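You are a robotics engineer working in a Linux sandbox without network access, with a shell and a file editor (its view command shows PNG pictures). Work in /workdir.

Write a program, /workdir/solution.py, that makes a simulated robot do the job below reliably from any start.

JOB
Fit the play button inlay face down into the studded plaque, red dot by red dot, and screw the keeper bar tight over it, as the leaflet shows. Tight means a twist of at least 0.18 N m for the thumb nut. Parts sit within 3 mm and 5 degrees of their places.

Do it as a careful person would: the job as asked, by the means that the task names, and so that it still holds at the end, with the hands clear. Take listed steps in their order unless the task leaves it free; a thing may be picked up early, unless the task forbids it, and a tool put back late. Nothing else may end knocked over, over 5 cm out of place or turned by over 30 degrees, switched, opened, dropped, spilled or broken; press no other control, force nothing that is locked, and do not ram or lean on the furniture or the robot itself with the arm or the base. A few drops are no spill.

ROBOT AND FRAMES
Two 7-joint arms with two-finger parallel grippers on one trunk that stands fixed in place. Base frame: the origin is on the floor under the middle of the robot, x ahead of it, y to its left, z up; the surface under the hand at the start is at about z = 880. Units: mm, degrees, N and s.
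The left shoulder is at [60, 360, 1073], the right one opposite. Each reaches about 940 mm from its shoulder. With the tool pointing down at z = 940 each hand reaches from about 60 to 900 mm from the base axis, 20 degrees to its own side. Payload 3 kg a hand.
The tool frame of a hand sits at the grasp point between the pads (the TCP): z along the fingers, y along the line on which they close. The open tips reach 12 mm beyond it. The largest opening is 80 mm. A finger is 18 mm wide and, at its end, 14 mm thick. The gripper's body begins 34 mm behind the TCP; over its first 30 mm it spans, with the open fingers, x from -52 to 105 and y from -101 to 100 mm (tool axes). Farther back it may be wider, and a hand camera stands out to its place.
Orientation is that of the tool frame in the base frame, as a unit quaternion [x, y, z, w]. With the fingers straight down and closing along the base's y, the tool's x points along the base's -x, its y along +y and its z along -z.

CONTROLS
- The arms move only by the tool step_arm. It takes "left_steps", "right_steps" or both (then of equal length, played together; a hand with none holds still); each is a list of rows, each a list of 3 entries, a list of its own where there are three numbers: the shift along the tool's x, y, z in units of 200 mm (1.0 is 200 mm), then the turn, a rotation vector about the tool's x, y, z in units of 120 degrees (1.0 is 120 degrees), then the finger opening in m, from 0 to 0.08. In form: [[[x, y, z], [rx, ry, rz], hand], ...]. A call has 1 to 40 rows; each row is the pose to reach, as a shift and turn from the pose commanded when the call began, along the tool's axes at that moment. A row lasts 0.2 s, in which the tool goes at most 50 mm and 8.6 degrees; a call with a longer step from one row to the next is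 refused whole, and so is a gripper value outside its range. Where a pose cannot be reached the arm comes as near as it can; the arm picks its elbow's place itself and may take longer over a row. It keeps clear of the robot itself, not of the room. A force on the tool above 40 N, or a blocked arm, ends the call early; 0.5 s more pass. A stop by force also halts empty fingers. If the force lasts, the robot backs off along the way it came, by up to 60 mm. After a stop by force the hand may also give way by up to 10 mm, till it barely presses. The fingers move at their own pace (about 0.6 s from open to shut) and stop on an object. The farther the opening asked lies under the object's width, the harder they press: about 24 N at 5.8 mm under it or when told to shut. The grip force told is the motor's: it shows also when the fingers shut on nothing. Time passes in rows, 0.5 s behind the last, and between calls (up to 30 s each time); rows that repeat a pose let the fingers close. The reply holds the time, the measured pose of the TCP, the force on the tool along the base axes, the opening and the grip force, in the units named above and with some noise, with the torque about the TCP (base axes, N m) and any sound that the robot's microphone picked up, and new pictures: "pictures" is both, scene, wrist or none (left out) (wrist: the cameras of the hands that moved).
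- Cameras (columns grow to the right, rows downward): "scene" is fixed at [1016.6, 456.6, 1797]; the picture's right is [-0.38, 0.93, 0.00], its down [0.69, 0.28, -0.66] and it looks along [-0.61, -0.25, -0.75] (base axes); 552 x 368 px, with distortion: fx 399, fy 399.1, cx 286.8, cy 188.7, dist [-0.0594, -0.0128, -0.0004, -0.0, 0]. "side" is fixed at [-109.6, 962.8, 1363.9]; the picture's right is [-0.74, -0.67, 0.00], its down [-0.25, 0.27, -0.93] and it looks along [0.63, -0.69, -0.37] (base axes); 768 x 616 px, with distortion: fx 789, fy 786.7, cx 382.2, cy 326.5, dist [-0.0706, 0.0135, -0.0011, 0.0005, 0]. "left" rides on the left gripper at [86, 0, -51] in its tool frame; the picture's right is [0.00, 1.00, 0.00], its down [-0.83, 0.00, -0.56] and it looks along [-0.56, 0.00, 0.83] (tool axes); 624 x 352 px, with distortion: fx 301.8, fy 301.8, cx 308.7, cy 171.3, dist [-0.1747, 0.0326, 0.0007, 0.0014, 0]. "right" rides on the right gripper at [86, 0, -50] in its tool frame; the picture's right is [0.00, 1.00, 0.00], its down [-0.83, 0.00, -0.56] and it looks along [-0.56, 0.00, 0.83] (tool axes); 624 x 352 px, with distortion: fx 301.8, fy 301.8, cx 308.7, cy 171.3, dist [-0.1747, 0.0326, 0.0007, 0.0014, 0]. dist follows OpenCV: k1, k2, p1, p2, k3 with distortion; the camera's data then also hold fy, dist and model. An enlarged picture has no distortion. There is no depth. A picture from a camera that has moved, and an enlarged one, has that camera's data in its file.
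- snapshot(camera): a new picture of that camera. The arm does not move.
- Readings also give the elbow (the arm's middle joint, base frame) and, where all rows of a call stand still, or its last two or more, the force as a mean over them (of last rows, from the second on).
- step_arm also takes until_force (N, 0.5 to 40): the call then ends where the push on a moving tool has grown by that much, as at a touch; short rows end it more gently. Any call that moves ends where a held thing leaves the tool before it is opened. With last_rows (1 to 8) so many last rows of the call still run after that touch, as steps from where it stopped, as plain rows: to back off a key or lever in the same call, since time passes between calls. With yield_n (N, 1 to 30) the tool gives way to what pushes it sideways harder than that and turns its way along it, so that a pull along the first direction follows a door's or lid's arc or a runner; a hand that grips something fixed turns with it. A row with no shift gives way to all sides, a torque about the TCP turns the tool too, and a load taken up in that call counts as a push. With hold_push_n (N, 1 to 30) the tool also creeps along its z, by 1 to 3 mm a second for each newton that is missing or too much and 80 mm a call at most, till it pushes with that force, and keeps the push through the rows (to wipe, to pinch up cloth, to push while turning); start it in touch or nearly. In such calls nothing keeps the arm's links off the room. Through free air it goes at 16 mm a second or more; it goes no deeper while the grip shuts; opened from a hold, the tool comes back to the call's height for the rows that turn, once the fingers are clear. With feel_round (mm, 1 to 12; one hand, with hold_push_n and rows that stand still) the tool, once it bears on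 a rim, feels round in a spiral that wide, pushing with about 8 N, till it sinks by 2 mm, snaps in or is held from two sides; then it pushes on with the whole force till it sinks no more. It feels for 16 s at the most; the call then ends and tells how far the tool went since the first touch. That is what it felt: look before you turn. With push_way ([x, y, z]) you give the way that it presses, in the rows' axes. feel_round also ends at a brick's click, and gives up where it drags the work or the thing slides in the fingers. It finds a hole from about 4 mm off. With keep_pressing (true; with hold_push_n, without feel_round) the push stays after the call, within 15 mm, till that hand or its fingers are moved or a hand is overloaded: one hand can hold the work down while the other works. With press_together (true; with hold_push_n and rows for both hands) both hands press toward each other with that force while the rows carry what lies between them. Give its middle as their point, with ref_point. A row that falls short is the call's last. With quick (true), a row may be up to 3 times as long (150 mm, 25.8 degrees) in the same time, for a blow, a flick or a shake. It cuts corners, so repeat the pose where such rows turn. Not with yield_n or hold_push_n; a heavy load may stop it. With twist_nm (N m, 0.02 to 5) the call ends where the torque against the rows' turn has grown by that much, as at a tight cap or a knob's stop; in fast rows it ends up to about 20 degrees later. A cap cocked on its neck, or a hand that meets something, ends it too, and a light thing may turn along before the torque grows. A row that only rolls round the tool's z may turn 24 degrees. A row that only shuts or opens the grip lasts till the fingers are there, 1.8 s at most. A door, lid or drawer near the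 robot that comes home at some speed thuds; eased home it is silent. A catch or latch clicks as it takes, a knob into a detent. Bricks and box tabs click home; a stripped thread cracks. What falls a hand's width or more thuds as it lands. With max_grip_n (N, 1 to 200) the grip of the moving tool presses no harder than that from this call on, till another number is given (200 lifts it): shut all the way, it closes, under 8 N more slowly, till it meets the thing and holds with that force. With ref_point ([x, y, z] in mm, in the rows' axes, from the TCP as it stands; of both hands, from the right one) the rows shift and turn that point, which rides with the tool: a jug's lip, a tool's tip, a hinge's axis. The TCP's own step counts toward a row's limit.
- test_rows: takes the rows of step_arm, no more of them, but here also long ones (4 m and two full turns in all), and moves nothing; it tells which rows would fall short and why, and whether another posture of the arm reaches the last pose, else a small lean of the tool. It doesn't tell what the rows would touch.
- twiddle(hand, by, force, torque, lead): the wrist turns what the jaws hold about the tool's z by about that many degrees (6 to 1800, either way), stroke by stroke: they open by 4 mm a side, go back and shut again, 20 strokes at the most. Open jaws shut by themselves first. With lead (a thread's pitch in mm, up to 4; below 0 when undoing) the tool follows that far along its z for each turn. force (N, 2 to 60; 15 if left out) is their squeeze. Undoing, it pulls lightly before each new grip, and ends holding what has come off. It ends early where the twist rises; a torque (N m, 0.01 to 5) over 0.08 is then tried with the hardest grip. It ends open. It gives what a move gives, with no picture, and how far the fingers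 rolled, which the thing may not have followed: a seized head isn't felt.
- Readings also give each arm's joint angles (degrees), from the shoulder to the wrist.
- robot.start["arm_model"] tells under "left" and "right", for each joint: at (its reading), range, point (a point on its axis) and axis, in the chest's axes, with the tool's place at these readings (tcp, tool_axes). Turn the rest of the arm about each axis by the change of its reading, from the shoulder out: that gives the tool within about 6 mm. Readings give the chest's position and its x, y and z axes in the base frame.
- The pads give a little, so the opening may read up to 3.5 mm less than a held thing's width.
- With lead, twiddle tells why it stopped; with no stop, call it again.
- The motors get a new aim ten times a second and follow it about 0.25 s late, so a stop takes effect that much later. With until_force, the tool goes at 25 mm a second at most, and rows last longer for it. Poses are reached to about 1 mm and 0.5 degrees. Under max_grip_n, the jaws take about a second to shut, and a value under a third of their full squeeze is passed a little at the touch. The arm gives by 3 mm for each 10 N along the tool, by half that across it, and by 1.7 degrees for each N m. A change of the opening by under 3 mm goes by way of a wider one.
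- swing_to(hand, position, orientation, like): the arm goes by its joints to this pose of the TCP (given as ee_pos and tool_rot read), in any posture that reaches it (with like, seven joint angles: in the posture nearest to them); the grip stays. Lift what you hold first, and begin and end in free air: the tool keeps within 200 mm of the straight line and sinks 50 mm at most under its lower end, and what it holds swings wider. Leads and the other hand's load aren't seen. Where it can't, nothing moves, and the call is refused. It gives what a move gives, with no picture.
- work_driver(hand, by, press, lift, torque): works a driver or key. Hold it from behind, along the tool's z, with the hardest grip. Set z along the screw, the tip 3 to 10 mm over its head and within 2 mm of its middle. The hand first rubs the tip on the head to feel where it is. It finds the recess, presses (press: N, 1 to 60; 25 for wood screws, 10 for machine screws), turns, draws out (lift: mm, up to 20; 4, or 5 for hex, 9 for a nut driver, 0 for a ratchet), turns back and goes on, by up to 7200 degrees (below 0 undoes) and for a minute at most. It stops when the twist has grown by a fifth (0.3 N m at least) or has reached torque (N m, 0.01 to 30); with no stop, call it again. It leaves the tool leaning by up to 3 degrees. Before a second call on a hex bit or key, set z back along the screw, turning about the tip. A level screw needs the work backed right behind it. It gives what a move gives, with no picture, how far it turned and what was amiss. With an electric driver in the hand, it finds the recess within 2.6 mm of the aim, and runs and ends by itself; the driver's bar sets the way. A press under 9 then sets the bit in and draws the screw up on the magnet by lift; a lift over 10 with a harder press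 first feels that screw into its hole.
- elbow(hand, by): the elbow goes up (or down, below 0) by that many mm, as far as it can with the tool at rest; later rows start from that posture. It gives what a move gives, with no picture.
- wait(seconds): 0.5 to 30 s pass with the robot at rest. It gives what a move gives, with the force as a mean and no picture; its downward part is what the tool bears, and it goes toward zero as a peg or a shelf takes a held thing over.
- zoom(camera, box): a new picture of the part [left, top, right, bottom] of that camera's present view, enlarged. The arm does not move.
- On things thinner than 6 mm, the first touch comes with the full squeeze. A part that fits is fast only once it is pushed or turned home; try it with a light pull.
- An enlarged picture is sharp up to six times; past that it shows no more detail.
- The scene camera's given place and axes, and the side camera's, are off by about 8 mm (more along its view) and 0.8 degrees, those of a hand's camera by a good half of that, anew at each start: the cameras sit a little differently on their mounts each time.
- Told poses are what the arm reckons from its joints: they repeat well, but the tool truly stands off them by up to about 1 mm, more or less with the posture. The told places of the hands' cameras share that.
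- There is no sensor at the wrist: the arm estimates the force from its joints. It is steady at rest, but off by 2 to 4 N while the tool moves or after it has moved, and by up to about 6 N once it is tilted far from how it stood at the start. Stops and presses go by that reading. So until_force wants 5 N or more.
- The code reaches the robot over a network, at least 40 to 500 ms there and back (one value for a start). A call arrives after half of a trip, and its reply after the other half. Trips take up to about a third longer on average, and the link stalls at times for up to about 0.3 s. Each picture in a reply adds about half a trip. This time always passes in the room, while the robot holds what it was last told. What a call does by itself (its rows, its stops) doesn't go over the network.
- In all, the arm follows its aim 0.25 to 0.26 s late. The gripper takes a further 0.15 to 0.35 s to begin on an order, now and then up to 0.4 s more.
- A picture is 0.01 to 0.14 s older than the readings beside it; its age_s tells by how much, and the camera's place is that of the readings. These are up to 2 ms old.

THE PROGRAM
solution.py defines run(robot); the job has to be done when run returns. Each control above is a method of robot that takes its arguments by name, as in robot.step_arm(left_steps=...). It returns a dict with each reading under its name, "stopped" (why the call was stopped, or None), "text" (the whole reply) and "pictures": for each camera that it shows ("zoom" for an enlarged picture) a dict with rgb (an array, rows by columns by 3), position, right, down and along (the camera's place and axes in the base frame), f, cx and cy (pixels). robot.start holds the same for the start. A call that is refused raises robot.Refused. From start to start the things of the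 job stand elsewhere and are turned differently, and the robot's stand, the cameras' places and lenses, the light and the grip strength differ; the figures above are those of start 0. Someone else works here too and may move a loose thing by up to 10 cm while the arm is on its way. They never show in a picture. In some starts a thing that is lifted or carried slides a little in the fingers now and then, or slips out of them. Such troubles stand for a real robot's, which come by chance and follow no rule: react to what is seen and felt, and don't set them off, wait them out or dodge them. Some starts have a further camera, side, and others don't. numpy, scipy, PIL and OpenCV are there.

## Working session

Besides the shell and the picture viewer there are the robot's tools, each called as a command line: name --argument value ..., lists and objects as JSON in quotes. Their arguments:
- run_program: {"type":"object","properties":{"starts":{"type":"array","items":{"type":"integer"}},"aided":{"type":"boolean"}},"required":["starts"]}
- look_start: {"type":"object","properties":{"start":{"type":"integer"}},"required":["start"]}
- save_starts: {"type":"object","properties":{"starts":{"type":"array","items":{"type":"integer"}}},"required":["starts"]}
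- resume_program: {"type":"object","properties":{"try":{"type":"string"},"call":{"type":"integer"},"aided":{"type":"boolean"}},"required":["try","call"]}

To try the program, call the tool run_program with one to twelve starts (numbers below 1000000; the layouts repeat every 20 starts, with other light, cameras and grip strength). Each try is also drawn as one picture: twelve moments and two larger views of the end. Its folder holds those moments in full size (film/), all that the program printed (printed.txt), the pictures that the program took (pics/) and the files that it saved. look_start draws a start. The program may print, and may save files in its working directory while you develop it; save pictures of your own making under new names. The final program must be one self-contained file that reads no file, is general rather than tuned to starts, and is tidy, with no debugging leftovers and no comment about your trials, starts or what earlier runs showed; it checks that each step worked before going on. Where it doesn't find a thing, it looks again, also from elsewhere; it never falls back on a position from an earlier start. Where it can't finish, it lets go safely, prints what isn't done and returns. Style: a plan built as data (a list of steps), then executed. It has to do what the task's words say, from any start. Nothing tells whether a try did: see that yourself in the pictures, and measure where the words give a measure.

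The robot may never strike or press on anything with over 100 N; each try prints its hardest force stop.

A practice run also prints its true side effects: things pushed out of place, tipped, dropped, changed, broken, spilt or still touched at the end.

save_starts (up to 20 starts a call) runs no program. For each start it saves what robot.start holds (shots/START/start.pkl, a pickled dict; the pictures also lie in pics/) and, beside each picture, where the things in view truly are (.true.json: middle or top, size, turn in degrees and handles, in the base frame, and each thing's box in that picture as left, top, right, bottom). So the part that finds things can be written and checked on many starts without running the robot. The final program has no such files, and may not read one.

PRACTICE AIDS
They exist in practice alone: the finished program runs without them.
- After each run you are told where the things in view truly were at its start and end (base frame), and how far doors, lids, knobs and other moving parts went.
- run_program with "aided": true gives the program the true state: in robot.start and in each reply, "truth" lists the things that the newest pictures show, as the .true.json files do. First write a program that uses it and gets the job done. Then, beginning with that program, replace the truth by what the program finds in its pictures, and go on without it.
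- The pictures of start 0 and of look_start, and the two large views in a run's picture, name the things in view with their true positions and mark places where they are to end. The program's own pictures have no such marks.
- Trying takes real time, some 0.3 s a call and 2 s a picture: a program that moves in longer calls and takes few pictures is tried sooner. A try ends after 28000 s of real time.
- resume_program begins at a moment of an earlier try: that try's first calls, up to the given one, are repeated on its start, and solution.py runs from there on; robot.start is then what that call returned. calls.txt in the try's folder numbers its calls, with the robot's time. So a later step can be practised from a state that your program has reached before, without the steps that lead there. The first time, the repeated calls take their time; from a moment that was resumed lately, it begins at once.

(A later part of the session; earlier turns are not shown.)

```bash
cd /workdir; wc -l core.py; sed -n 1,420p core.py
```

```text
1165 core.py
"""Fit the play button inlay into the studded plaque and screw the keeper bar tight over it.

Every thing is found with the hand cameras: a colour-and-outline search gives its rough place, and
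a model of its edges, fitted to close pictures, gives its pose. Poses are 4 x 4 matrices in mm.
The plaque's frame lies on its top face in the middle of the pocket, with y along the studs.
The job itself is the list PLAN at the end of the file.
"""
from dataclasses import dataclass
from itertools import product

import cv2
import numpy as np
from numpy.linalg import inv, norm
from scipy.spatial.transform import Rotation

X, Y, Z = np.eye(3)


class Retry(Exception):
    """An attempt went wrong in a way that a new look and a new attempt may mend."""


class Stuck(Exception):
    """A step cannot be finished."""


# ---------------------------------------------------------------------------------------- geometry

def turn(axis, degrees=1.0):
    return cv2.Rodrigues(np.radians(degrees) * np.asarray(axis, float))[0]


def rotvec(R):
    return Rotation.from_matrix(R).as_rotvec(degrees=True)


def pose(at=(0, 0, 0), R=np.eye(3)):
    T = np.eye(4)
    T[:3, :3], T[:3, 3] = R, at
    return T


def place(T):
    return T[:3, 3]


def carry(T, points):
    return np.asarray(points, float) @ T[:3, :3].T + place(T)


def shifted(T, by):
    return pose(place(T) + by, T[:3, :3])


def at_height(T, z):
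    return shifted(T, (z - T[2, 3]) * Z)


def unit(v):
    return v / np.maximum(norm(v, axis=-1, keepdims=True), 1e-9)


def heading(v):
    return np.degrees(np.arctan2(v[1], v[0]))


def wrap(degrees):
    return (degrees + 180) % 360 - 180


def tilt(T):
    return np.degrees(np.arccos(np.clip(T[2, 2], -1, 1)))


def down(yaw, pitch=0.0):
    """The fingers point down. At yaw 0 they close along y; a pitch raises the camera."""
    return turn(Z, yaw) @ turn(Y, 180 + pitch)


def corners(T, half):
    return carry(T, np.array(list(product((-1, 1), repeat=3))) * half)


def patch(half_x, half_y, at=(0, 0, 0), step=2.0):
    xs, ys = (np.linspace(-h, h, int(2 * h / step) + 1) for h in (half_x, half_y))
    return np.array([(x, y, 0) for x in xs for y in ys]) + at


def rim(half_x, half_y, radius, at=(0, 0, 0), face=1, wall=True, step=3.0):
    """Edge points along a rounded rectangle. Each has a place, an outward normal and the normals
    of the two faces that meet there; it shows where one of those faces does."""
    points, normals = [], []
    for quarter in range(4):
        a, b = (half_x, half_y) if quarter % 2 == 0 else (half_y, half_x)
        n, m = round(2 * (b - radius) / step), round(radius * np.pi / 2 / step)
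        along = np.r_[(2 * np.arange(n) + 1) / max(n, 1) - 1, np.ones(m)] * (b - radius)
        angle = np.r_[np.zeros(n), (np.arange(m) + 0.5) / max(m, 1) * np.pi / 2]
        out = np.c_[np.cos(angle), np.sin(angle), 0 * angle]
        core = np.c_[np.full(n + m, a - radius), along, 0 * angle]
        R = turn(Z, 90 * quarter)
        points.append((core + radius * out) @ R.T + at)
        normals.append(out @ R.T)
    points, normals = np.vstack(points), np.vstack(normals)
    flat = np.tile(face * Z, (len(points), 1))
    return np.stack([points, normals, flat, normals if wall else flat], axis=1)


def ring(radius, at=(0, 0, 0), face=1, wall=False, n=16):
    return rim(radius, radius, radius, at, face, wall, 2 * np.pi * radius / n)


def beyond(edges, axis, limit):
    return edges[np.abs(edges[:, 0, axis]) > limit]


# ------------------------------------------------------------------------------ the kit's drawings

@dataclass(eq=False)
class Kind:
    """A part. Its frame lies in its middle, with z up; the fingers close along its y."""
    name: str
    half: tuple             # half its size
    edges: np.ndarray       # for fitting
    outline: np.ndarray     # for the rough search, as is `paint`: (colour, points, weight)
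    paint: list
    yaws: range             # the turns that the rough search tries
    likely: float           # the score from which a place is worth a close look
    leans: list             # the ways it may lie
    spins: range = (0,)     # the turns about z in which it looks the same
    shifts: tuple = (0,)    # where along its x it may be gripped
    clearance: float = 0    # of the finger tips over its foot
    flat: float = 15        # up to this tilt it counts as lying flat
    clear: float = 0.62     # the quality from which a fit to a loose part is trusted


PLAQUE_OUTSIDE = np.vstack([
    rim(89, 73, 2, (-25, 0, 0), step=5),
    beyond(rim(45, 14, 8, wall=False), 0, 30),
    ring(4.4, (36, 32, 0), n=24)])
PLAQUE_POCKET = beyond(rim(27.8, 42.8, 4.5, wall=False), 1, 16)
PLAQUE = Kind(
    "plaque", (70, 80, 5),
    edges=np.vstack([PLAQUE_OUTSIDE, PLAQUE_POCKET, rim(21, 36, 6, (0, 0, -10), wall=False)]),
    outline=np.vstack([PLAQUE_OUTSIDE, PLAQUE_POCKET]),
    paint=[("red", patch(2, 2, (36, 32, 0)), 0.3)],
    yaws=range(-45, 46, 3), likely=0.8, leans=[])

INLAY = Kind(
    "inlay", (42, 27, 6),
    edges=np.vstack([rim(42, 27, 4, 6 * Z), rim(42, 27, 4, -5.5 * Z, -1, step=6),
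                     ring(4.4, (32, -19.1, 6), n=24)]),
    outline=rim(42, 27, 4),
    paint=[("red", patch(2, 2, (32, -19, 0)), 0.5)],
    yaws=range(0, 360, 5), likely=0.88,
    leans=[pose(-6 * Z), pose(-6 * Z, turn(Y, 8)), pose(-6 * Z, turn(Y, -8))],
    clearance=3, flat=30)

BAR = Kind(
    "keeper bar", (70, 10, 4.5),
    edges=np.vstack([rim(70, 9.9, 4, 4.5 * face * Z, face, step=4) for face in (1, -1)]
                    + [ring(3.7, (x, 0, 4.5 * face), face) for x in (-57, 57) for face in (1, -1)]),
    outline=rim(70, 10, 4, step=6),
    paint=[("brown", patch(68, 6), 1.2), ("brown", rim(76, 18, 0)[:, 0], -0.3),
           ("brown", np.vstack([patch(14, 6, (x, 0, 0)) for x in (-88, 88)]), -0.7)],
    yaws=range(0, 180, 3), likely=0.9,
    leans=[pose((x, y, 0), turn(X, roll)) for roll in range(-60, 91, 30) for x in (-8, 0, 8) for y in (-4, 0, 4)],
    spins=(0, 180), shifts=(0, -12, 12, -24, 24), clearance=2, flat=30)

NUT = Kind(
    "thumb nut", (12.8, 12.8, 6.5),
    edges=np.vstack([ring(12.8, 6.5 * Z, 1, True, 40), ring(12.8, -2.5 * Z, -1, True, 40),
                     ring(3.3, 6.5 * Z, n=20), ring(3.3, -6.5 * Z, -1, n=20), ring(7.5, -6.5 * Z, -1, n=24)]),
    outline=rim(12, 12, 12)[:0],
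    paint=[("brass", patch(8, 8), 1.5), ("brass", ring(20)[:, 0], -0.8)],
    yaws=range(1), likely=0.55,
    leans=[pose(R=turn(Z, way) @ turn(Y, lean)) @ pose(-2 * Z) for lean in (0, 25, 50, 75, 105, 130, 155, 180)
           for way in (range(0, 360, 45) if lean % 180 else (0,))],
    spins=range(0, 360, 10), clearance=4, flat=12, clear=0.55)
NUT_UPSIDE_DOWN = pose(4 * Z, turn(X, 180))


@dataclass(eq=False)
class Seat:
    """Where a part belongs, in the plaque's frame."""
    kind: Kind
    pose: np.ndarray
    entry: float            # how high over its rest the part meets the pocket or the stud
    play: float             # how far the fingers may open to let go
    thread: float = 0       # how high over the seat it rests until it is screwed down


POCKET = Seat(INLAY, pose(-4 * Z, turn(Z, 90)), entry=10, play=5)
STUDS = Seat(BAR, pose(6.5 * Z, turn(Z, 90)), entry=25, play=12)
RIGHT_STUD, LEFT_STUD = (Seat(NUT, pose((0, y, 17.5)), entry=10, play=9, thread=6) for y in (-57, 57))
PITCH = 1.0                 # of the thread
TIGHT = 0.22                # N m, with a margin over the 0.18 that count as tight

BOARD = (pose((-25, 0, -26.5)), (110, 260, 7.5))
FIXTURES = [BOARD,
            (pose((-25, 0, -9.5)), (89, 73, 9.5)),                                   # plaque
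            (pose((-25, 0, -14)), (99, 83, 5)),                                      # its fences
            *[(pose((0, y, 13.5)), (8, 8, 13.5)) for y in (-57, 57)],                # studs
            *[(pose((-25, 175 + y, -15.5)), (30, 4, 3.5)) for y in (-28, 28)]]       # the inlay's rails
RESTS = {INLAY: [(-25, 175, -12), (-25, -170, -19)],                                 # to set a part down
         BAR: [(-80, 0, 0), (-60, -170, -19), (10, -170, -19)],
         NUT: [(-80, 0, 0), (-80, -40, 0), (-80, 40, 0), (-25, -170, -19)]}
LOOKOUTS = [(-25, -130), (-25, 130), (70, -80), (-25, -300), (70, 80), (-70, -30)]
CARRY = 58                  # the TCP's height over the plaque at which a held part clears the studs


# ------------------------------------------------------------------------------------------ vision

class View:
    """A picture from a hand camera. `mount` corrects that camera's told pose in all of its views."""

    def __init__(self, picture, mount):
        self.rgb = np.asarray(picture["rgb"], np.float32)
        self.told = pose(picture["position"], np.array([picture[k] for k in ("right", "down", "along")]).T)
        self.mount = mount
        self.focal = np.array([picture["f"], picture.get("fy", picture["f"])])
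        self.middle = np.array([picture["cx"], picture["cy"]]) - 0.5
        self.size = np.array(self.rgb.shape[1::-1])
        self.bend = picture.get("dist", (0, 0))[:2]
        self.blockers = []
        self.tensors = {}

    @property
    def camera(self):
        return self.told @ self.mount

    def project(self, points):
        camera = self.camera
        local = (points - place(camera)) @ camera[:3, :3]
        xy = local[..., :2] / np.maximum(local[..., 2:], 1)
        r2 = np.minimum((xy ** 2).sum(-1, keepdims=True), 2.5)
        return xy * (1 + self.bend[0] * r2 + self.bend[1] * r2 ** 2) * self.focal + self.middle

    def shows(self, points):
        """Which points are in the picture, and not behind one of the boxes in `blockers`."""
        pixels = self.project(points)
        shown = ((pixels > 3) & (pixels < self.size - 4)).all(-1)
        for box, half in self.blockers:
            back = inv(box)
            eye = carry(back, place(self.camera))
            ray = carry(back, points) - eye + 1e-9
            a, b = (-eye - half) / ray, (half - eye) / ray
            enter, leave = np.minimum(a, b).max(-1), np.maximum(a, b).min(-1)
            shown &= (enter > leave) | (enter > 0.995) | (leave < 0)
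        return shown

    def tensor(self, blur):
        blur = 2 ** (round(2 * np.log2(np.clip(blur, 1, 8))) / 2)
        if blur not in self.tensors:
            self.tensors[blur] = edge_tensor(self.rgb, blur)
        return self.tensors[blur]


FAINT = 0.02                # an edge of this contrast counts half
CELL = 2.0                  # mm to a cell in the rough search


def sample(image, pixels):
    pixels = pixels.astype(np.float32)
    return cv2.remap(image, pixels[..., 0], pixels[..., 1], cv2.INTER_LINEAR, borderMode=cv2.BORDER_REPLICATE)


def edge_tensor(rgb, blur):
    """For each pixel: the squared colour contrast, and that times the cosine and sine of twice its direction."""
    smooth = cv2.GaussianBlur(rgb, (0, 0), blur)
    grey = smooth.mean(2, keepdims=True)
    level = cv2.GaussianBlur(grey, (0, 0), 4 * blur)[..., None] + 15
    gy, gx = (g * blur / level for g in np.gradient(grey + 2.5 * (smooth - grey), axis=(0, 1)))
    return np.dstack([p.mean(2) for p in (gx * gx + gy * gy, gx * gx - gy * gy, 2 * gx * gy)]).astype(np.float32)


def scan(view, kind, middle, span, count=1):
    """Search the level plane round `middle` for a part. Gives (score, pose) of the best places."""
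    size = max(np.abs(points).max() for points in [kind.outline[:, 0]] + [p for _, p, _ in kind.paint] if len(points))
    border = int(1.3 * size / CELL) + 2
    xs, ys = (CELL * np.arange(-n - border, n + border + 1) for n in np.int_(np.array(span) / CELL))
    grid = np.stack(np.meshgrid(xs, ys, [0], indexing="ij"), -1)[:, :, 0] + middle
    density = view.focal[0] / norm(middle - place(view.camera))
    rgb = sample(cv2.GaussianBlur(view.rgb, (0, 0), 0.4 * CELL * density), view.project(grid))
    logs = np.log(rgb + 5)
    red, yellow = logs[..., 0] - logs[..., 1], logs[..., :2].mean(2) - logs[..., 2]
    tensor = edge_tensor(rgb, 1)
    layers = {"brass": np.clip((yellow - red) / 0.8, 0, 1),
              "brown": np.clip((red - 0.35 * yellow) / 0.3, 0, 1) * np.clip(yellow / 0.15, 0, 1),
              "red": np.clip((red - 0.3) / 0.5, 0, 1),
              "cos": tensor[..., 1] / (tensor[..., 0] + 0.03 ** 2),
              "sin": tensor[..., 2] / (tensor[..., 0] + 0.03 ** 2)}
    shown = view.shows(grid)
    scores = []
    for yaw in kind.yaws:
        R = turn(Z, yaw)
        nx, ny, _ = R @ kind.outline[:, 1].T
        terms = [("cos", kind.outline[:, 0], ny ** 2 - nx ** 2), ("sin", kind.outline[:, 0], 2 * nx * ny)]
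        kernels = {}
        for layer, points, weight in (terms if len(nx) else []) + kind.paint:
            kernel = kernels.setdefault(layer, np.zeros((2 * border + 1,) * 2, np.float32))
            cells = np.round((points @ R.T)[:, :2] / CELL).astype(int) + border
            np.add.at(kernel, tuple(cells.T), weight / len(points))
        scores.append(sum(cv2.filter2D(np.float32(layers[layer] * shown), -1, kernel, borderType=cv2.BORDER_CONSTANT)
                          for layer, kernel in kernels.items()))
    inner = (slice(border, -border),) * 2
    best, which, grid = np.max(scores, 0)[inner], np.argmax(scores, 0)[inner], grid[inner]
    found = []
    for _ in range(count):
        cell = np.unravel_index(best.argmax(), best.shape)
        found.append((best[cell], pose(grid[cell], turn(Z, kind.yaws[which[cell]]))))
        best[norm(grid - grid[cell], axis=-1) < 1.5 * kind.half[0]] = -1
    return found


def read_edges(view, edges, T, reach):
    """Seek a model's edges within `reach` mm of where the pose T puts them. Gives for each point
    its place, the way across it, how far off the edge is seen, how clear it is, and how well it agrees."""
    points = carry(T, edges[:, 0])
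    out, face, wall = (edges[:, k] @ T[:3, :3].T for k in (1, 2, 3))
    ray = unit(points - place(view.camera))
    shown = (np.minimum((face * ray).sum(1), (wall * ray).sum(1)) < -0.12) & view.shows(points)
    if shown.sum() < 8:
        return np.zeros((0, 3)), np.zeros((0, 3)), np.zeros(0), np.zeros(0), np.zeros(0)
    points, along = points[shown], np.cross(face, out)[shown]
    pixels, way = view.project(points), unit(np.cross(along, ray[shown]))
    normal = unit(view.project(points + 0.1 * along) - pixels)[:, ::-1] * (1, -1)
    scale = ((view.project(points + way) - pixels) * normal).sum(1)
    density = np.median(np.abs(scale))
    offsets = np.linspace(-1, 1, 21) * max(reach, 2 / density)
    tensor = sample(view.tensor(density * max(reach / 10, 0.2)),
                    pixels[:, None] + (scale[:, None] * offsets)[..., None] * normal[:, None])
    nx, ny = normal.T[..., None]
    across = np.maximum(tensor[..., 1] * (nx ** 2 - ny ** 2) + tensor[..., 2] * 2 * nx * ny, 0)
    clear = (across / (tensor[..., 0] + FAINT ** 2))[:, 1:-1]
    before, here, after = np.sqrt([across[:, :-2], across[:, 1:-1], across[:, 2:]])
    merit = ((here >= before) & (here > after)) * clear * here ** 0.3 * np.exp(-(offsets[1:-1] / offsets[-1]) ** 2)
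    peak = np.arange(len(points)), merit.argmax(1)
    a, b, c = before[peak], here[peak], after[peak]
    between = np.clip(0.5 * (a - c) / np.minimum(a - 2 * b + c, -1e-9), -1, 1)
    miss = offsets[peak[1] + 1] + between * (offsets[1] - offsets[0])
    weight = clear[peak] * (merit[peak] > 0)
    return points, way, miss, weight, weight * np.exp(-0.5 * (miss / max(0.35, 1 / density, reach / 5)) ** 2)


@dataclass
class Fit:
    pose: np.ndarray
    score: float            # to choose between fits
    quality: float          # the share of the edges that is seen where it should be, in the worst view


def refine(views, edges, T, reaches, prior, slack, axes=np.eye(3), mount_slack=None):
    """Move the pose T till the edges lie on those in the views. `slack` says how far it may stray from
    `prior`, along and about the given axes. With `mount_slack`, the camera's mount is fitted too."""
    mount = views[0].mount
    free = 6 if mount_slack is None else 12
    stiff = np.array([*slack, *(mount_slack or ())], float) ** -2
    for reach in reaches:
        rows, misses, weights = [], [], []
        for view in views:
            points, way, miss, weight, _ = read_edges(view, edges, T, reach)
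            rows.append(np.hstack([
                sign * np.hstack([way @ about, np.radians(np.cross(points - pivot, way)) @ about])
                for sign, pivot, about in ((1, place(T), axes), (-1, place(view.camera), view.camera[:3, :3]))]))
            misses.append(miss)
            weights.append(weight)
        J, miss, weight = np.vstack(rows)[:, :free], np.concatenate(misses), np.concatenate(weights)
        strayed = np.r_[(place(T) - place(prior)) @ axes, rotvec(T[:3, :3] @ prior[:3, :3].T) @ axes,
                        place(mount), rotvec(mount[:3, :3])][:free]
        step = np.zeros(free)
        for width in (reach / 2, reach / 4, reach / 6):
            w = weight / (1 + ((miss - J @ step) / width) ** 2) / (0.4 + reach / 2) ** 2
            step = np.linalg.solve(J.T @ (J * w[:, None]) + np.diag(stiff), J.T @ (w * miss) - stiff * strayed)
        T = pose(place(T) + axes @ step[:3], turn(axes @ step[3:6]) @ T[:3, :3])
        if mount_slack:
            mount[:] = mount @ pose(step[6:9], turn(step[9:]))
    agreement = [read_edges(view, edges, T, reaches[-1])[4] for view in views]
    return Fit(T, sum((a - 0.3).sum() for a in agreement), min(a.mean() if len(a) else 0 for a in agreement))


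def fit_part(views, kind, guesses, slack, axes=None):
    """The best fit from any of the guesses, or from a random step away from the best so far.
    The slack counts along the given axes, or else along those of each guess."""
    def fit(T, reaches, prior):
        return refine(views, kind.edges, T, reaches, prior, slack, prior[:3, :3] if axes is None else axes), prior

    def ranked(results):
        return sorted(results, key=lambda result: -result[0].score)

    fine = (3, 2, 1.5, 1, 1)
    rough = ranked(fit(T, (5, 4, 2.5), T) for T in guesses)
    best, prior = ranked(fit(found.pose, fine, T) for found, T in rough[:6])[0]
    random = np.random.default_rng(0)
    spread = np.r_[1.8, 1.8, 1.8, 140 / np.array(kind.half)[[1, 0, 0]]]
    about = np.eye(3) if axes is None else best.pose[:3, :3].T @ axes
    for _ in range(16):
        step = random.normal(0, np.minimum(slack, np.r_[spread[:3], spread[3:] @ np.abs(about)]))
        T = best.pose @ pose(about @ step[:3], turn(about @ step[3:]))
        best, prior = ranked([(best, prior), fit(T, fine, prior)])[0]
    return best


def crossing(views, points):
    """Where the lines of sight through these points come nearest to each other."""
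    eyes = [place(view.camera) for view in views]
    across = [np.eye(3) - np.outer(ray, ray) for ray in unit(np.array(points) - eyes)]
    return np.linalg.solve(sum(across), sum(A @ eye for A, eye in zip(across, eyes)))


# ---------------------------------------------------------------------------------------- the arms

TIP = 12                    # the finger tips beyond the TCP
HAND_BODY = np.vstack([patch(32, 100, -34 * Z, 16), patch(14, 14, (91, 0, -34), 14)])


def finger_points(opening):
    return np.array([(x, side * (opening / 2 + out), z) for x in (-9, 0, 9) for side in (-1, 1)
                     for out, z in ((0, TIP), (7, TIP), (14, TIP), (19, -6), (26, -20))])
```

```bash
cd /workdir; sed -n 420,800p core.py
```

```text
class Arm:
    """One arm. Rows count from the commanded pose, so that is kept in `aim`; `tool` is the measured one."""

    def __init__(self, robot, side):
        self.robot, self.side = robot, side
        self.sign = 1 if side == "right" else -1
        self.shoulder = np.add(robot.start["chest position"], robot.start["arm_model"][side]["point"][0])
        self.read(robot.start)
        self.aim, self.grip = self.tool, 80
        self.gate, self.berth = (pose((480, -y * self.sign, 1250), down(0)) for y in (100, 400))
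        self.mount = np.eye(4)
        self.lens = View(robot.start["pictures"][side], self.mount)
        self.lens_in_tool = inv(self.tool) @ self.lens.told
        self.plaque = None      # the plaque's pose as this arm measures it
        self.load = None        # the kind of part that it holds,
        self.held = None        # that part's pose in the tool's frame,
        self.width = None       # and the opening on it

    def read(self, reply):
        R = Rotation.from_quat(reply[self.side + "_tool_rot"]).as_matrix()
        self.tool = pose(reply[self.side + "_ee_pos"], R)
        self.opening = reply[self.side + "_opening"]
        self.twist = reply[self.side + "_torque"][2]

    def easy_yaw(self, point):
        """The yaw at which the last joint stands in the middle of its range."""
        return heading(point - self.shoulder) + 45 * self.sign

    def split(self, T):
        """A tool pose as its lean from straight down and a yaw near the easy one."""
        axis = np.cross(-Z, T[:3, 2])
        lean = unit(axis) * np.degrees(np.arctan2(norm(axis), -T[2, 2]))
        easy = self.easy_yaw(place(T))
        return lean, easy + wrap(heading(-(turn(lean).T @ T[:3, 0])) - easy)

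    def stretch(self, T):
        """How far a tool pose lies beyond the arm's easy reach."""
        wrist = carry(T, -207 * Z) - self.shoulder
        along = wrist @ T[:3, 2]
        return max(np.hypot(along, np.sqrt(wrist @ wrist - along ** 2) - 88) - 700, 0)

    def strain(self, T):
        """That, and by how many degrees the pose lies beyond the last joint's range."""
        return self.stretch(T) + max(abs(self.split(T)[1] - self.easy_yaw(place(T))) - 145, 0)

    def within_reach(self, T):
        while self.stretch(T) > 10:
            T = shifted(T, -5 * unit(place(T) - self.shoulder))
        return T

    def send(self, steps, goal, **options):
        """Play steps (shift, turn) that end at `goal`. True if the call was stopped."""
        rows = [[list(shift / 200), list(rotation / 120), self.grip / 1000] for shift, rotation in steps]
        reply = self.robot.step_arm(**{self.side + "_steps": rows}, **options)
        self.read(reply)
        short = "out of reach" in reply["text"]
        if short or "measured one" in reply["text"] or norm(place(self.tool) - place(goal)) > 6 and "until_force" not in options:
            self.aim = self.tool
        elif reply["stopped"]:
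            way = unit(place(goal) - place(self.aim))
            self.aim = shifted(self.aim, way * (way @ (place(self.tool) - place(self.aim))))
        else:
            self.aim = goal
        if self.load and self.opening < self.width - 5:
            name, self.load = self.load.name, None
            raise Retry(f"the {name} left the fingers")
        if short:
            raise Retry(f"the {self.side} arm falls short")
        return bool(reply["stopped"])

    def follow(self, waypoints, step, **options):
        """Go through the waypoints in rows of `step` mm. True if something stopped the arm."""
        path, start, swing = [], self.aim, 0
        for end in waypoints:
            (lean0, yaw0), (lean1, yaw1) = self.split(start), self.split(end)
            angle = norm(lean1 - lean0) + abs(yaw1 - yaw0)
            n = int(np.ceil(max(norm(place(end) - place(start)) / step, angle / 8) - 0.01))
            path += [pose(place(start) + k / n * (place(end) - place(start)),
                          turn(lean0 + k / n * (lean1 - lean0)) @ down(yaw0 + k / n * (yaw1 - yaw0)))
                     for k in range(1, n + 1)]
            start, swing = end, swing + angle
        path.append(start)
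        rows = 21 if swing > 160 else 40        # a call's turn must stay under half a circle
        for first in range(0, len(path), rows):
            part = path[first:first + rows]
            steps = [(place(D), rotvec(D[:3, :3])) for D in inv(self.aim) @ np.array(part)]
            if self.send(steps, part[-1], **options):
                return True
        return False

    def move(self, *waypoints, step=None):
        if self.follow(waypoints, step or (30 if self.load else 45)):
            raise Retry(f"the {self.side} arm was stopped on its way")

    def settle(self, T, step=10):
        """Move to a pose, and make up for what the arm misses it by sideways."""
        self.move(T, step=step)
        error = (place(T) - place(self.tool)) * (1, 1, 0)
        if norm(error) > 1.2:
            self.move(shifted(self.aim, 0.7 * error))

    def feel(self, by, step, force=8):
        """Shift the tool until it meets something. True if it did."""
        return self.follow([shifted(self.aim, by)], step, until_force=force)

    def fingers(self, opening, **options):
        self.grip = opening
        if opening:
            self.load = None
        self.send([(0 * Z, 0 * Z)], self.aim, **options)

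    def take(self, kind, width, force=200):
        self.fingers(0, max_grip_n=force)
        if not -4 < self.opening - width < 2.5:
            raise Retry(f"the fingers closed to {self.opening:.0f} mm on the {kind.name}")
        self.load, self.width = kind, self.opening

    def roll(self, degrees, advance=0.0, **options):
        """Turn about the tool's z. True if the call was stopped."""
        n = int(abs(degrees) / 23.9) + 1
        steps = [(advance * k / n * Z, degrees * k / n * Z) for k in range(1, n + 1)]
        return self.send(steps, self.aim @ pose(advance * Z, turn(Z, degrees)), **options)

    def picture(self, points=None):
        """A new view: of these points, enlarged, or else all that the camera sees."""
        if points is None:
            picture = self.robot.snapshot(camera=self.side)["pictures"][self.side]
        else:
            self.lens.told = self.tool @ self.lens_in_tool
            pixels = self.lens.project(points)
            low = np.clip(pixels.min(0), 0, self.lens.size - 40)
            high = np.clip(pixels.max(0), low + 40, self.lens.size)
            picture = self.robot.zoom(camera=self.side, box=[int(v) for v in (*low, *high)])["pictures"]["zoom"]
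        view = View(picture, self.mount)
        # The told places of the camera and the tool drift apart with the posture; the tool's is the one that counts.
        view.told[:3, 3] = place(self.tool) - view.told[:3, :3] @ place(inv(self.lens_in_tool))
        view.blockers = [(self.tool @ pose((0, side * (self.opening / 2 + out), z)), (9.5, out - 0.5, 13))
                         for side in (-1, 1) for out, z in ((8, -1), (14, -25))]
        return view


# ----------------------------------------------------------------------------------------- the job

SEEN = 0.5                  # a fit of this quality is trusted
FREE = (8, 8, 8, 25, 25, 15)
NUDGED = (4, 4, 0.7, 1, 1, 4)
STROKE = 260                # degrees that the wrist turns a nut in one grip
SQUEEZE = 30                # N on a nut: enough to tighten it, and the pads slip before the thread suffers


class Job:
    def __init__(self, robot):
        self.arms = {side: Arm(robot, side) for side in ("left", "right")}
        self.arm = self.arms["left"]    # the arm that is over the bench; the other one is parked
        self.rough_plaque = None
        self.loose = []         # (kind, pose) of the parts that were last seen lying about
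        self.seated = {}        # seat: the pose of its part in the plaque's frame
        self.tight = set()      # the seats whose nuts have borne the full twist

    # ---- getting about

    @property
    def plaque(self):
        return self.rough_plaque if self.arm.plaque is None else self.arm.plaque

    def travel(self, goal):
        """Rise clear of the work and go to `goal`, or to over it if it lies low."""
        arm = self.arm
        safe = 0 if self.plaque is None else self.plaque[2, 3] + CARRY
        start, end = (at_height(T, max(T[2, 3], safe)) for T in (arm.aim, goal))
        arm.move(start, arm.within_reach(end))

    def park(self):
        self.travel(self.arm.gate)
        self.arm.move(self.arm.berth)

    def use(self, arm):
        if self.arm is not arm:
            self.park()
            self.arm = arm
            arm.move(arm.gate)

    def other(self, arm):
        return self.arms["left" if arm.side == "right" else "right"]

    def clash(self, points, skip=None):
        """A cost for points that come down on, or close beside, the fixtures and the parts."""
        boxes = [(self.plaque @ T, half) for T, half in FIXTURES]
        boxes += [(self.plaque @ T, seat.kind.half) for seat, T in self.seated.items()]
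        boxes += [(T, kind.half) for kind, T in self.loose if skip is None or norm(place(T) - place(skip)) > 18]
        cost = 0.0
        for T, half in boxes:
            low = points[points[:, 2] < T[2, 3] + half[2] + 0.5]
            if len(low):
                gaps = np.abs(carry(inv(T), low))[:, :2] - half[:2]
                cost += np.interp(gaps.max(1).min(), (-15, 0, 2, 10), (100, 30, 6, 0))
        return cost

    def overhang(self, tool):
        """A cost for the hand standing out past the board's back and sides, where other things stand."""
        x, y, _ = carry(inv(self.plaque @ BOARD[0]) @ tool, HAND_BODY).T
        return max(np.maximum(x - BOARD[1][0], np.abs(y) - BOARD[1][1]).max(), 0) / 20

    @staticmethod
    def vantage(arm, point, distance, pitch, yaw):
        """The tool pose from which the camera looks at a point."""
        camera = arm.lens_in_tool
        sight = place(camera) + distance * turn(Y, 12) @ camera[:3, 2]
        return pose(point - down(yaw, pitch) @ sight, down(yaw, pitch))

    def effort(self, arm, tool):
        """A cost for bringing an arm to a pose."""
        swing = abs(arm.split(tool)[1] - arm.split(arm.aim)[1])
        return 3 * arm.strain(tool) + self.overhang(tool) + 3 * (arm is not self.arm) + swing / 150

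    # ---- looking

    def look(self, T=None, half=None, through=None):
        """A view of a box. All known parts hide what is behind them, except the one given in `through`."""
        arm = self.arm
        view = arm.picture(None if T is None else corners(T, half))
        view.blockers += [(self.plaque @ at, np.add(seat.kind.half, (1.5, 1.5, 0.3)))
                          for seat, at in self.seated.items() if seat is not through]
        if arm.load and through is not arm:
            view.blockers.append((arm.tool @ arm.held, np.add(arm.load.half, 2)))
        return view

    def find_plaque(self):
        self.arm.move(self.arm.berth)
        self.arm = self.arms["right"]
        for x, y in ((570, -60), (520, -200), (680, 60), (520, 120)):
            self.travel(self.vantage(self.arm, np.array([x, y, 880]), 480, 15, 0))
            score, found = scan(self.look(), PLAQUE, np.array([x, y, 914]), (200, 280))[0]
            if score > PLAQUE.likely:
                self.rough_plaque = found
                return
        raise Stuck("the plaque is not to be seen")

    def calibrate(self, side):
        """Fit the plaque's pose and the camera's mount together, to views from three ways."""
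        arm = self.arms[side]
        self.use(arm)
        rough, easy = self.rough_plaque, arm.easy_yaw(place(self.rough_plaque))
        for extra in (0, 25, -25):
            views = []
            for distance, pitch, yaw in ((250, 0, -65), (175, -18, -45), (170, 8, 45)):
                self.travel(self.vantage(arm, place(rough), distance, pitch, easy + arm.sign * yaw + extra))
                views.append(self.look(rough, PLAQUE.half))
            for guess in (0 * Z, 8 * Z, -8 * Z, 5 * X, -5 * X, 5 * Y, -5 * Y):
                arm.mount[:] = pose(guess)
                start = scan(views[0], PLAQUE, place(rough), (20, 20))[0][1]
                fit = refine(views, PLAQUE.edges, start, (9, 7, 6, 4, 3, 2, 1.5, 1, 1), rough,
                             (20, 20, 0.7, 0.1, 0.1, 5), mount_slack=(3, 3, 5, 0.4, 0.4, 0.4))
                if fit.quality > 0.7:
                    arm.plaque = self.rough_plaque = fit.pose
                    return
            arm.mount[:] = np.eye(4)
        raise Stuck(f"the {side} camera gets no clear view of the plaque")

    def measure_plaque(self):
        """The plaque has play between its fences, and the arm's error changes with its posture."""
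        view = self.look(self.plaque, PLAQUE.half)
        fit = refine([view], PLAQUE_OUTSIDE if self.seated else PLAQUE.edges, self.plaque, (4, 3, 2, 1.5, 1, 1),
                     self.plaque, (1.5, 1.5, 0.5, 0.02, 0.02, 1))
        if fit.quality < SEEN:
            raise Retry("the plaque is not seen where it was")
        self.arm.plaque = fit.pose

    def survey(self, kind, x, y):
        """Note the loose parts seen from high over the board. Gives the likeliest places for one kind."""
        self.use(self.arms["right" if y < 0 else "left"])
        yaw = heading(self.plaque[:3, 0])
        self.travel(self.vantage(self.arm, carry(self.plaque, (x, y, -19)), 380, 20, yaw))
        view, middle = self.look(), carry(self.plaque, (25, -85, -13))
        wanted = {seat.kind for seat in (POCKET, STUDS, RIGHT_STUD, LEFT_STUD) if seat not in self.seated}
        found = {k: [T for score, T in scan(view, k, middle, (200, 340), 3) if score > k.likely] for k in wanted}
        self.loose = [(k, T) for k in wanted for T in found[k][:2 if k is NUT else 1]]
        return found[kind]

    def outward(self, T):
        """The way from the middle of the board to a part."""
        return unit((place(T) - place(self.plaque @ BOARD[0])) * (1, 1, 0))

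    def inspect(self, kind, rough, again=False):
        """The pose of a part from two close views, or None if there is no such part. The bar is viewed
        from across it, where its holes show even if it stands on edge; `again` views from elsewhere."""
        def cost(arm, yaw):
            tool = self.vantage(arm, place(rough), distance, 16, yaw)
            return self.effort(arm, tool) - 4 * (kind is BAR) * tool[:3, 0] @ self.outward(rough)

        distance = 165 + 0.7 * kind.half[0]
        yaws = heading(rough[:3, 0]) + np.array([90, -90]) if kind is BAR else range(0, 360, 15)
        arm, yaw = min(product(self.arms.values(), yaws), key=lambda option: cost(*option))
        if again:
            arm, yaw = min(product(self.arms.values(), (yaw - 50, yaw + 50)), key=lambda option: cost(*option))
        self.use(arm)
        views, points = [], []
        for pitch in (16, -8):
            self.travel(self.vantage(arm, place(rough), distance, pitch, yaw))
            views.append(self.look(rough, np.add(kind.half, (22, 20, 4))))
            score, seen = scan(views[-1], kind, place(rough), (30, 30))[0]
            points.append(place(seen))
            if score < 0.8 * kind.likely:
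                return None
            if len(views) == 1:
                rough = seen
        middle = crossing(views, points)
        if abs(middle[2] - rough[2, 3]) > 45:
            return None
        fit = fit_part(views, kind, [pose(middle, rough[:3, :3]) @ lean for lean in kind.leans], FREE)
        if kind is NUT:
            fit = max(fit, fit_part(views, kind, [fit.pose @ NUT_UPSIDE_DOWN], FREE), key=lambda f: f.score)
        T = fit.pose
        if fit.quality < kind.clear or any((np.abs(place(inv(self.plaque @ at) @ T)) < half).all() for at, half in FIXTURES):
            return None
        if kind is BAR and T[:3, 2] @ (Z + 0.3 * self.outward(T)) < 0:      # it is the same on both faces
            T = T @ pose(R=turn(X, 180))
        return T

    def find(self, kind, hint):
        found = None if hint is None else self.inspect(kind, hint)
        tried = []
        lookouts = LOOKOUTS[1::-1] + LOOKOUTS[2:] if kind is INLAY else LOOKOUTS
        for x, y in lookouts[:1] + lookouts:
            if found is not None:
                break
            for spot in self.survey(kind, x, y)[:2]:
                visits = sum(norm(place(spot) - p) < 20 for p in tried)
                if found is None and visits < 3:
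                    found = self.inspect(kind, spot, again=visits == 1)
                    tried.append(place(spot))
        if found is None:
            raise Stuck(f"the {kind.name} is not to be seen")
        return found

    def confirm(self, kind, T, tolerance):
        """The pose of a part that should still be at T."""
        fit = fit_part([self.look(T, np.add(kind.half, 8))], kind, [T], NUDGED, np.eye(3))
        if fit.quality < SEEN or norm(place(fit.pose) - place(T)) > tolerance:
            raise Retry(f"the {kind.name} is no longer where it was")
        return fit.pose

    def measure_load(self):
        """Where the part sits in the fingers. They keep it square, but it may slide and tip between them."""
        arm, kind = self.arm, self.arm.load
        T = arm.tool @ arm.held
        view = self.look(T, np.add(kind.half, (8, 5, 6)), through=arm)
        for guesses in ([(0, 0, 0)], product((-8, 0, 8), (0, 5), (-25, -12, 0, 12, 25))):
            fit = fit_part([view], kind, [arm.tool @ pose(place(arm.held) + (x, 0, z), turn(Y, tip) @ arm.held[:3, :3])
                                          for x, z, tip in guesses], (6, 1.5, 4, 0.7, 10, 0.7), arm.tool[:3, :3])
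            if fit.quality > 0.65:
                break
        if fit.quality < SEEN:
            raise Retry(f"the {kind.name} is not seen clearly in the fingers")
        arm.held = inv(arm.tool) @ fit.pose

    def measure_seat(self, seat, lift):
        """How a part lies on its seat: its offset in the plaque's frame, and its turn in degrees."""
        kind, T = seat.kind, self.plaque @ shifted(seat.pose, lift * Z)
        view = self.look(T, np.add(kind.half, (6, 6, 8)), through=seat)
        slack = (0.3, 0.3, 3, 2, 2, 1) if kind is NUT else (1, 1, 2, 2, 2, 2)
        fit = fit_part([view], kind, [shifted(T, z * Z) for z in (0, -3, 3)], slack)
        if fit.quality < SEEN:
            raise Retry(f"the {kind.name} is not seen on its seat")
        found = inv(self.plaque) @ fit.pose
        error = tilt(found) if kind is NUT else norm(rotvec(seat.pose[:3, :3].T @ found[:3, :3]))
        return place(found) - place(seat.pose), error

    # ---- picking up

    def lie(self, kind, T):
        """How a part lies: "flat", "leaning" or "on edge"."""
        lean = min(tilt(T), 180 - tilt(T))
        return "flat" if lean < kind.flat else "leaning" if lean < 70 else "on edge"

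    def grips(self, kind, T):
        """The ways to grip a part from above: (tool pose, width between the fingers, cost)."""
        lie, axis = self.lie(kind, T), T[:3, 2] * np.sign(T[2, 2])
        if lie == "flat":
            yaws = range(0, 360, 15) if kind is NUT else heading(T[:3, 0]) + np.array([0, 180])
```

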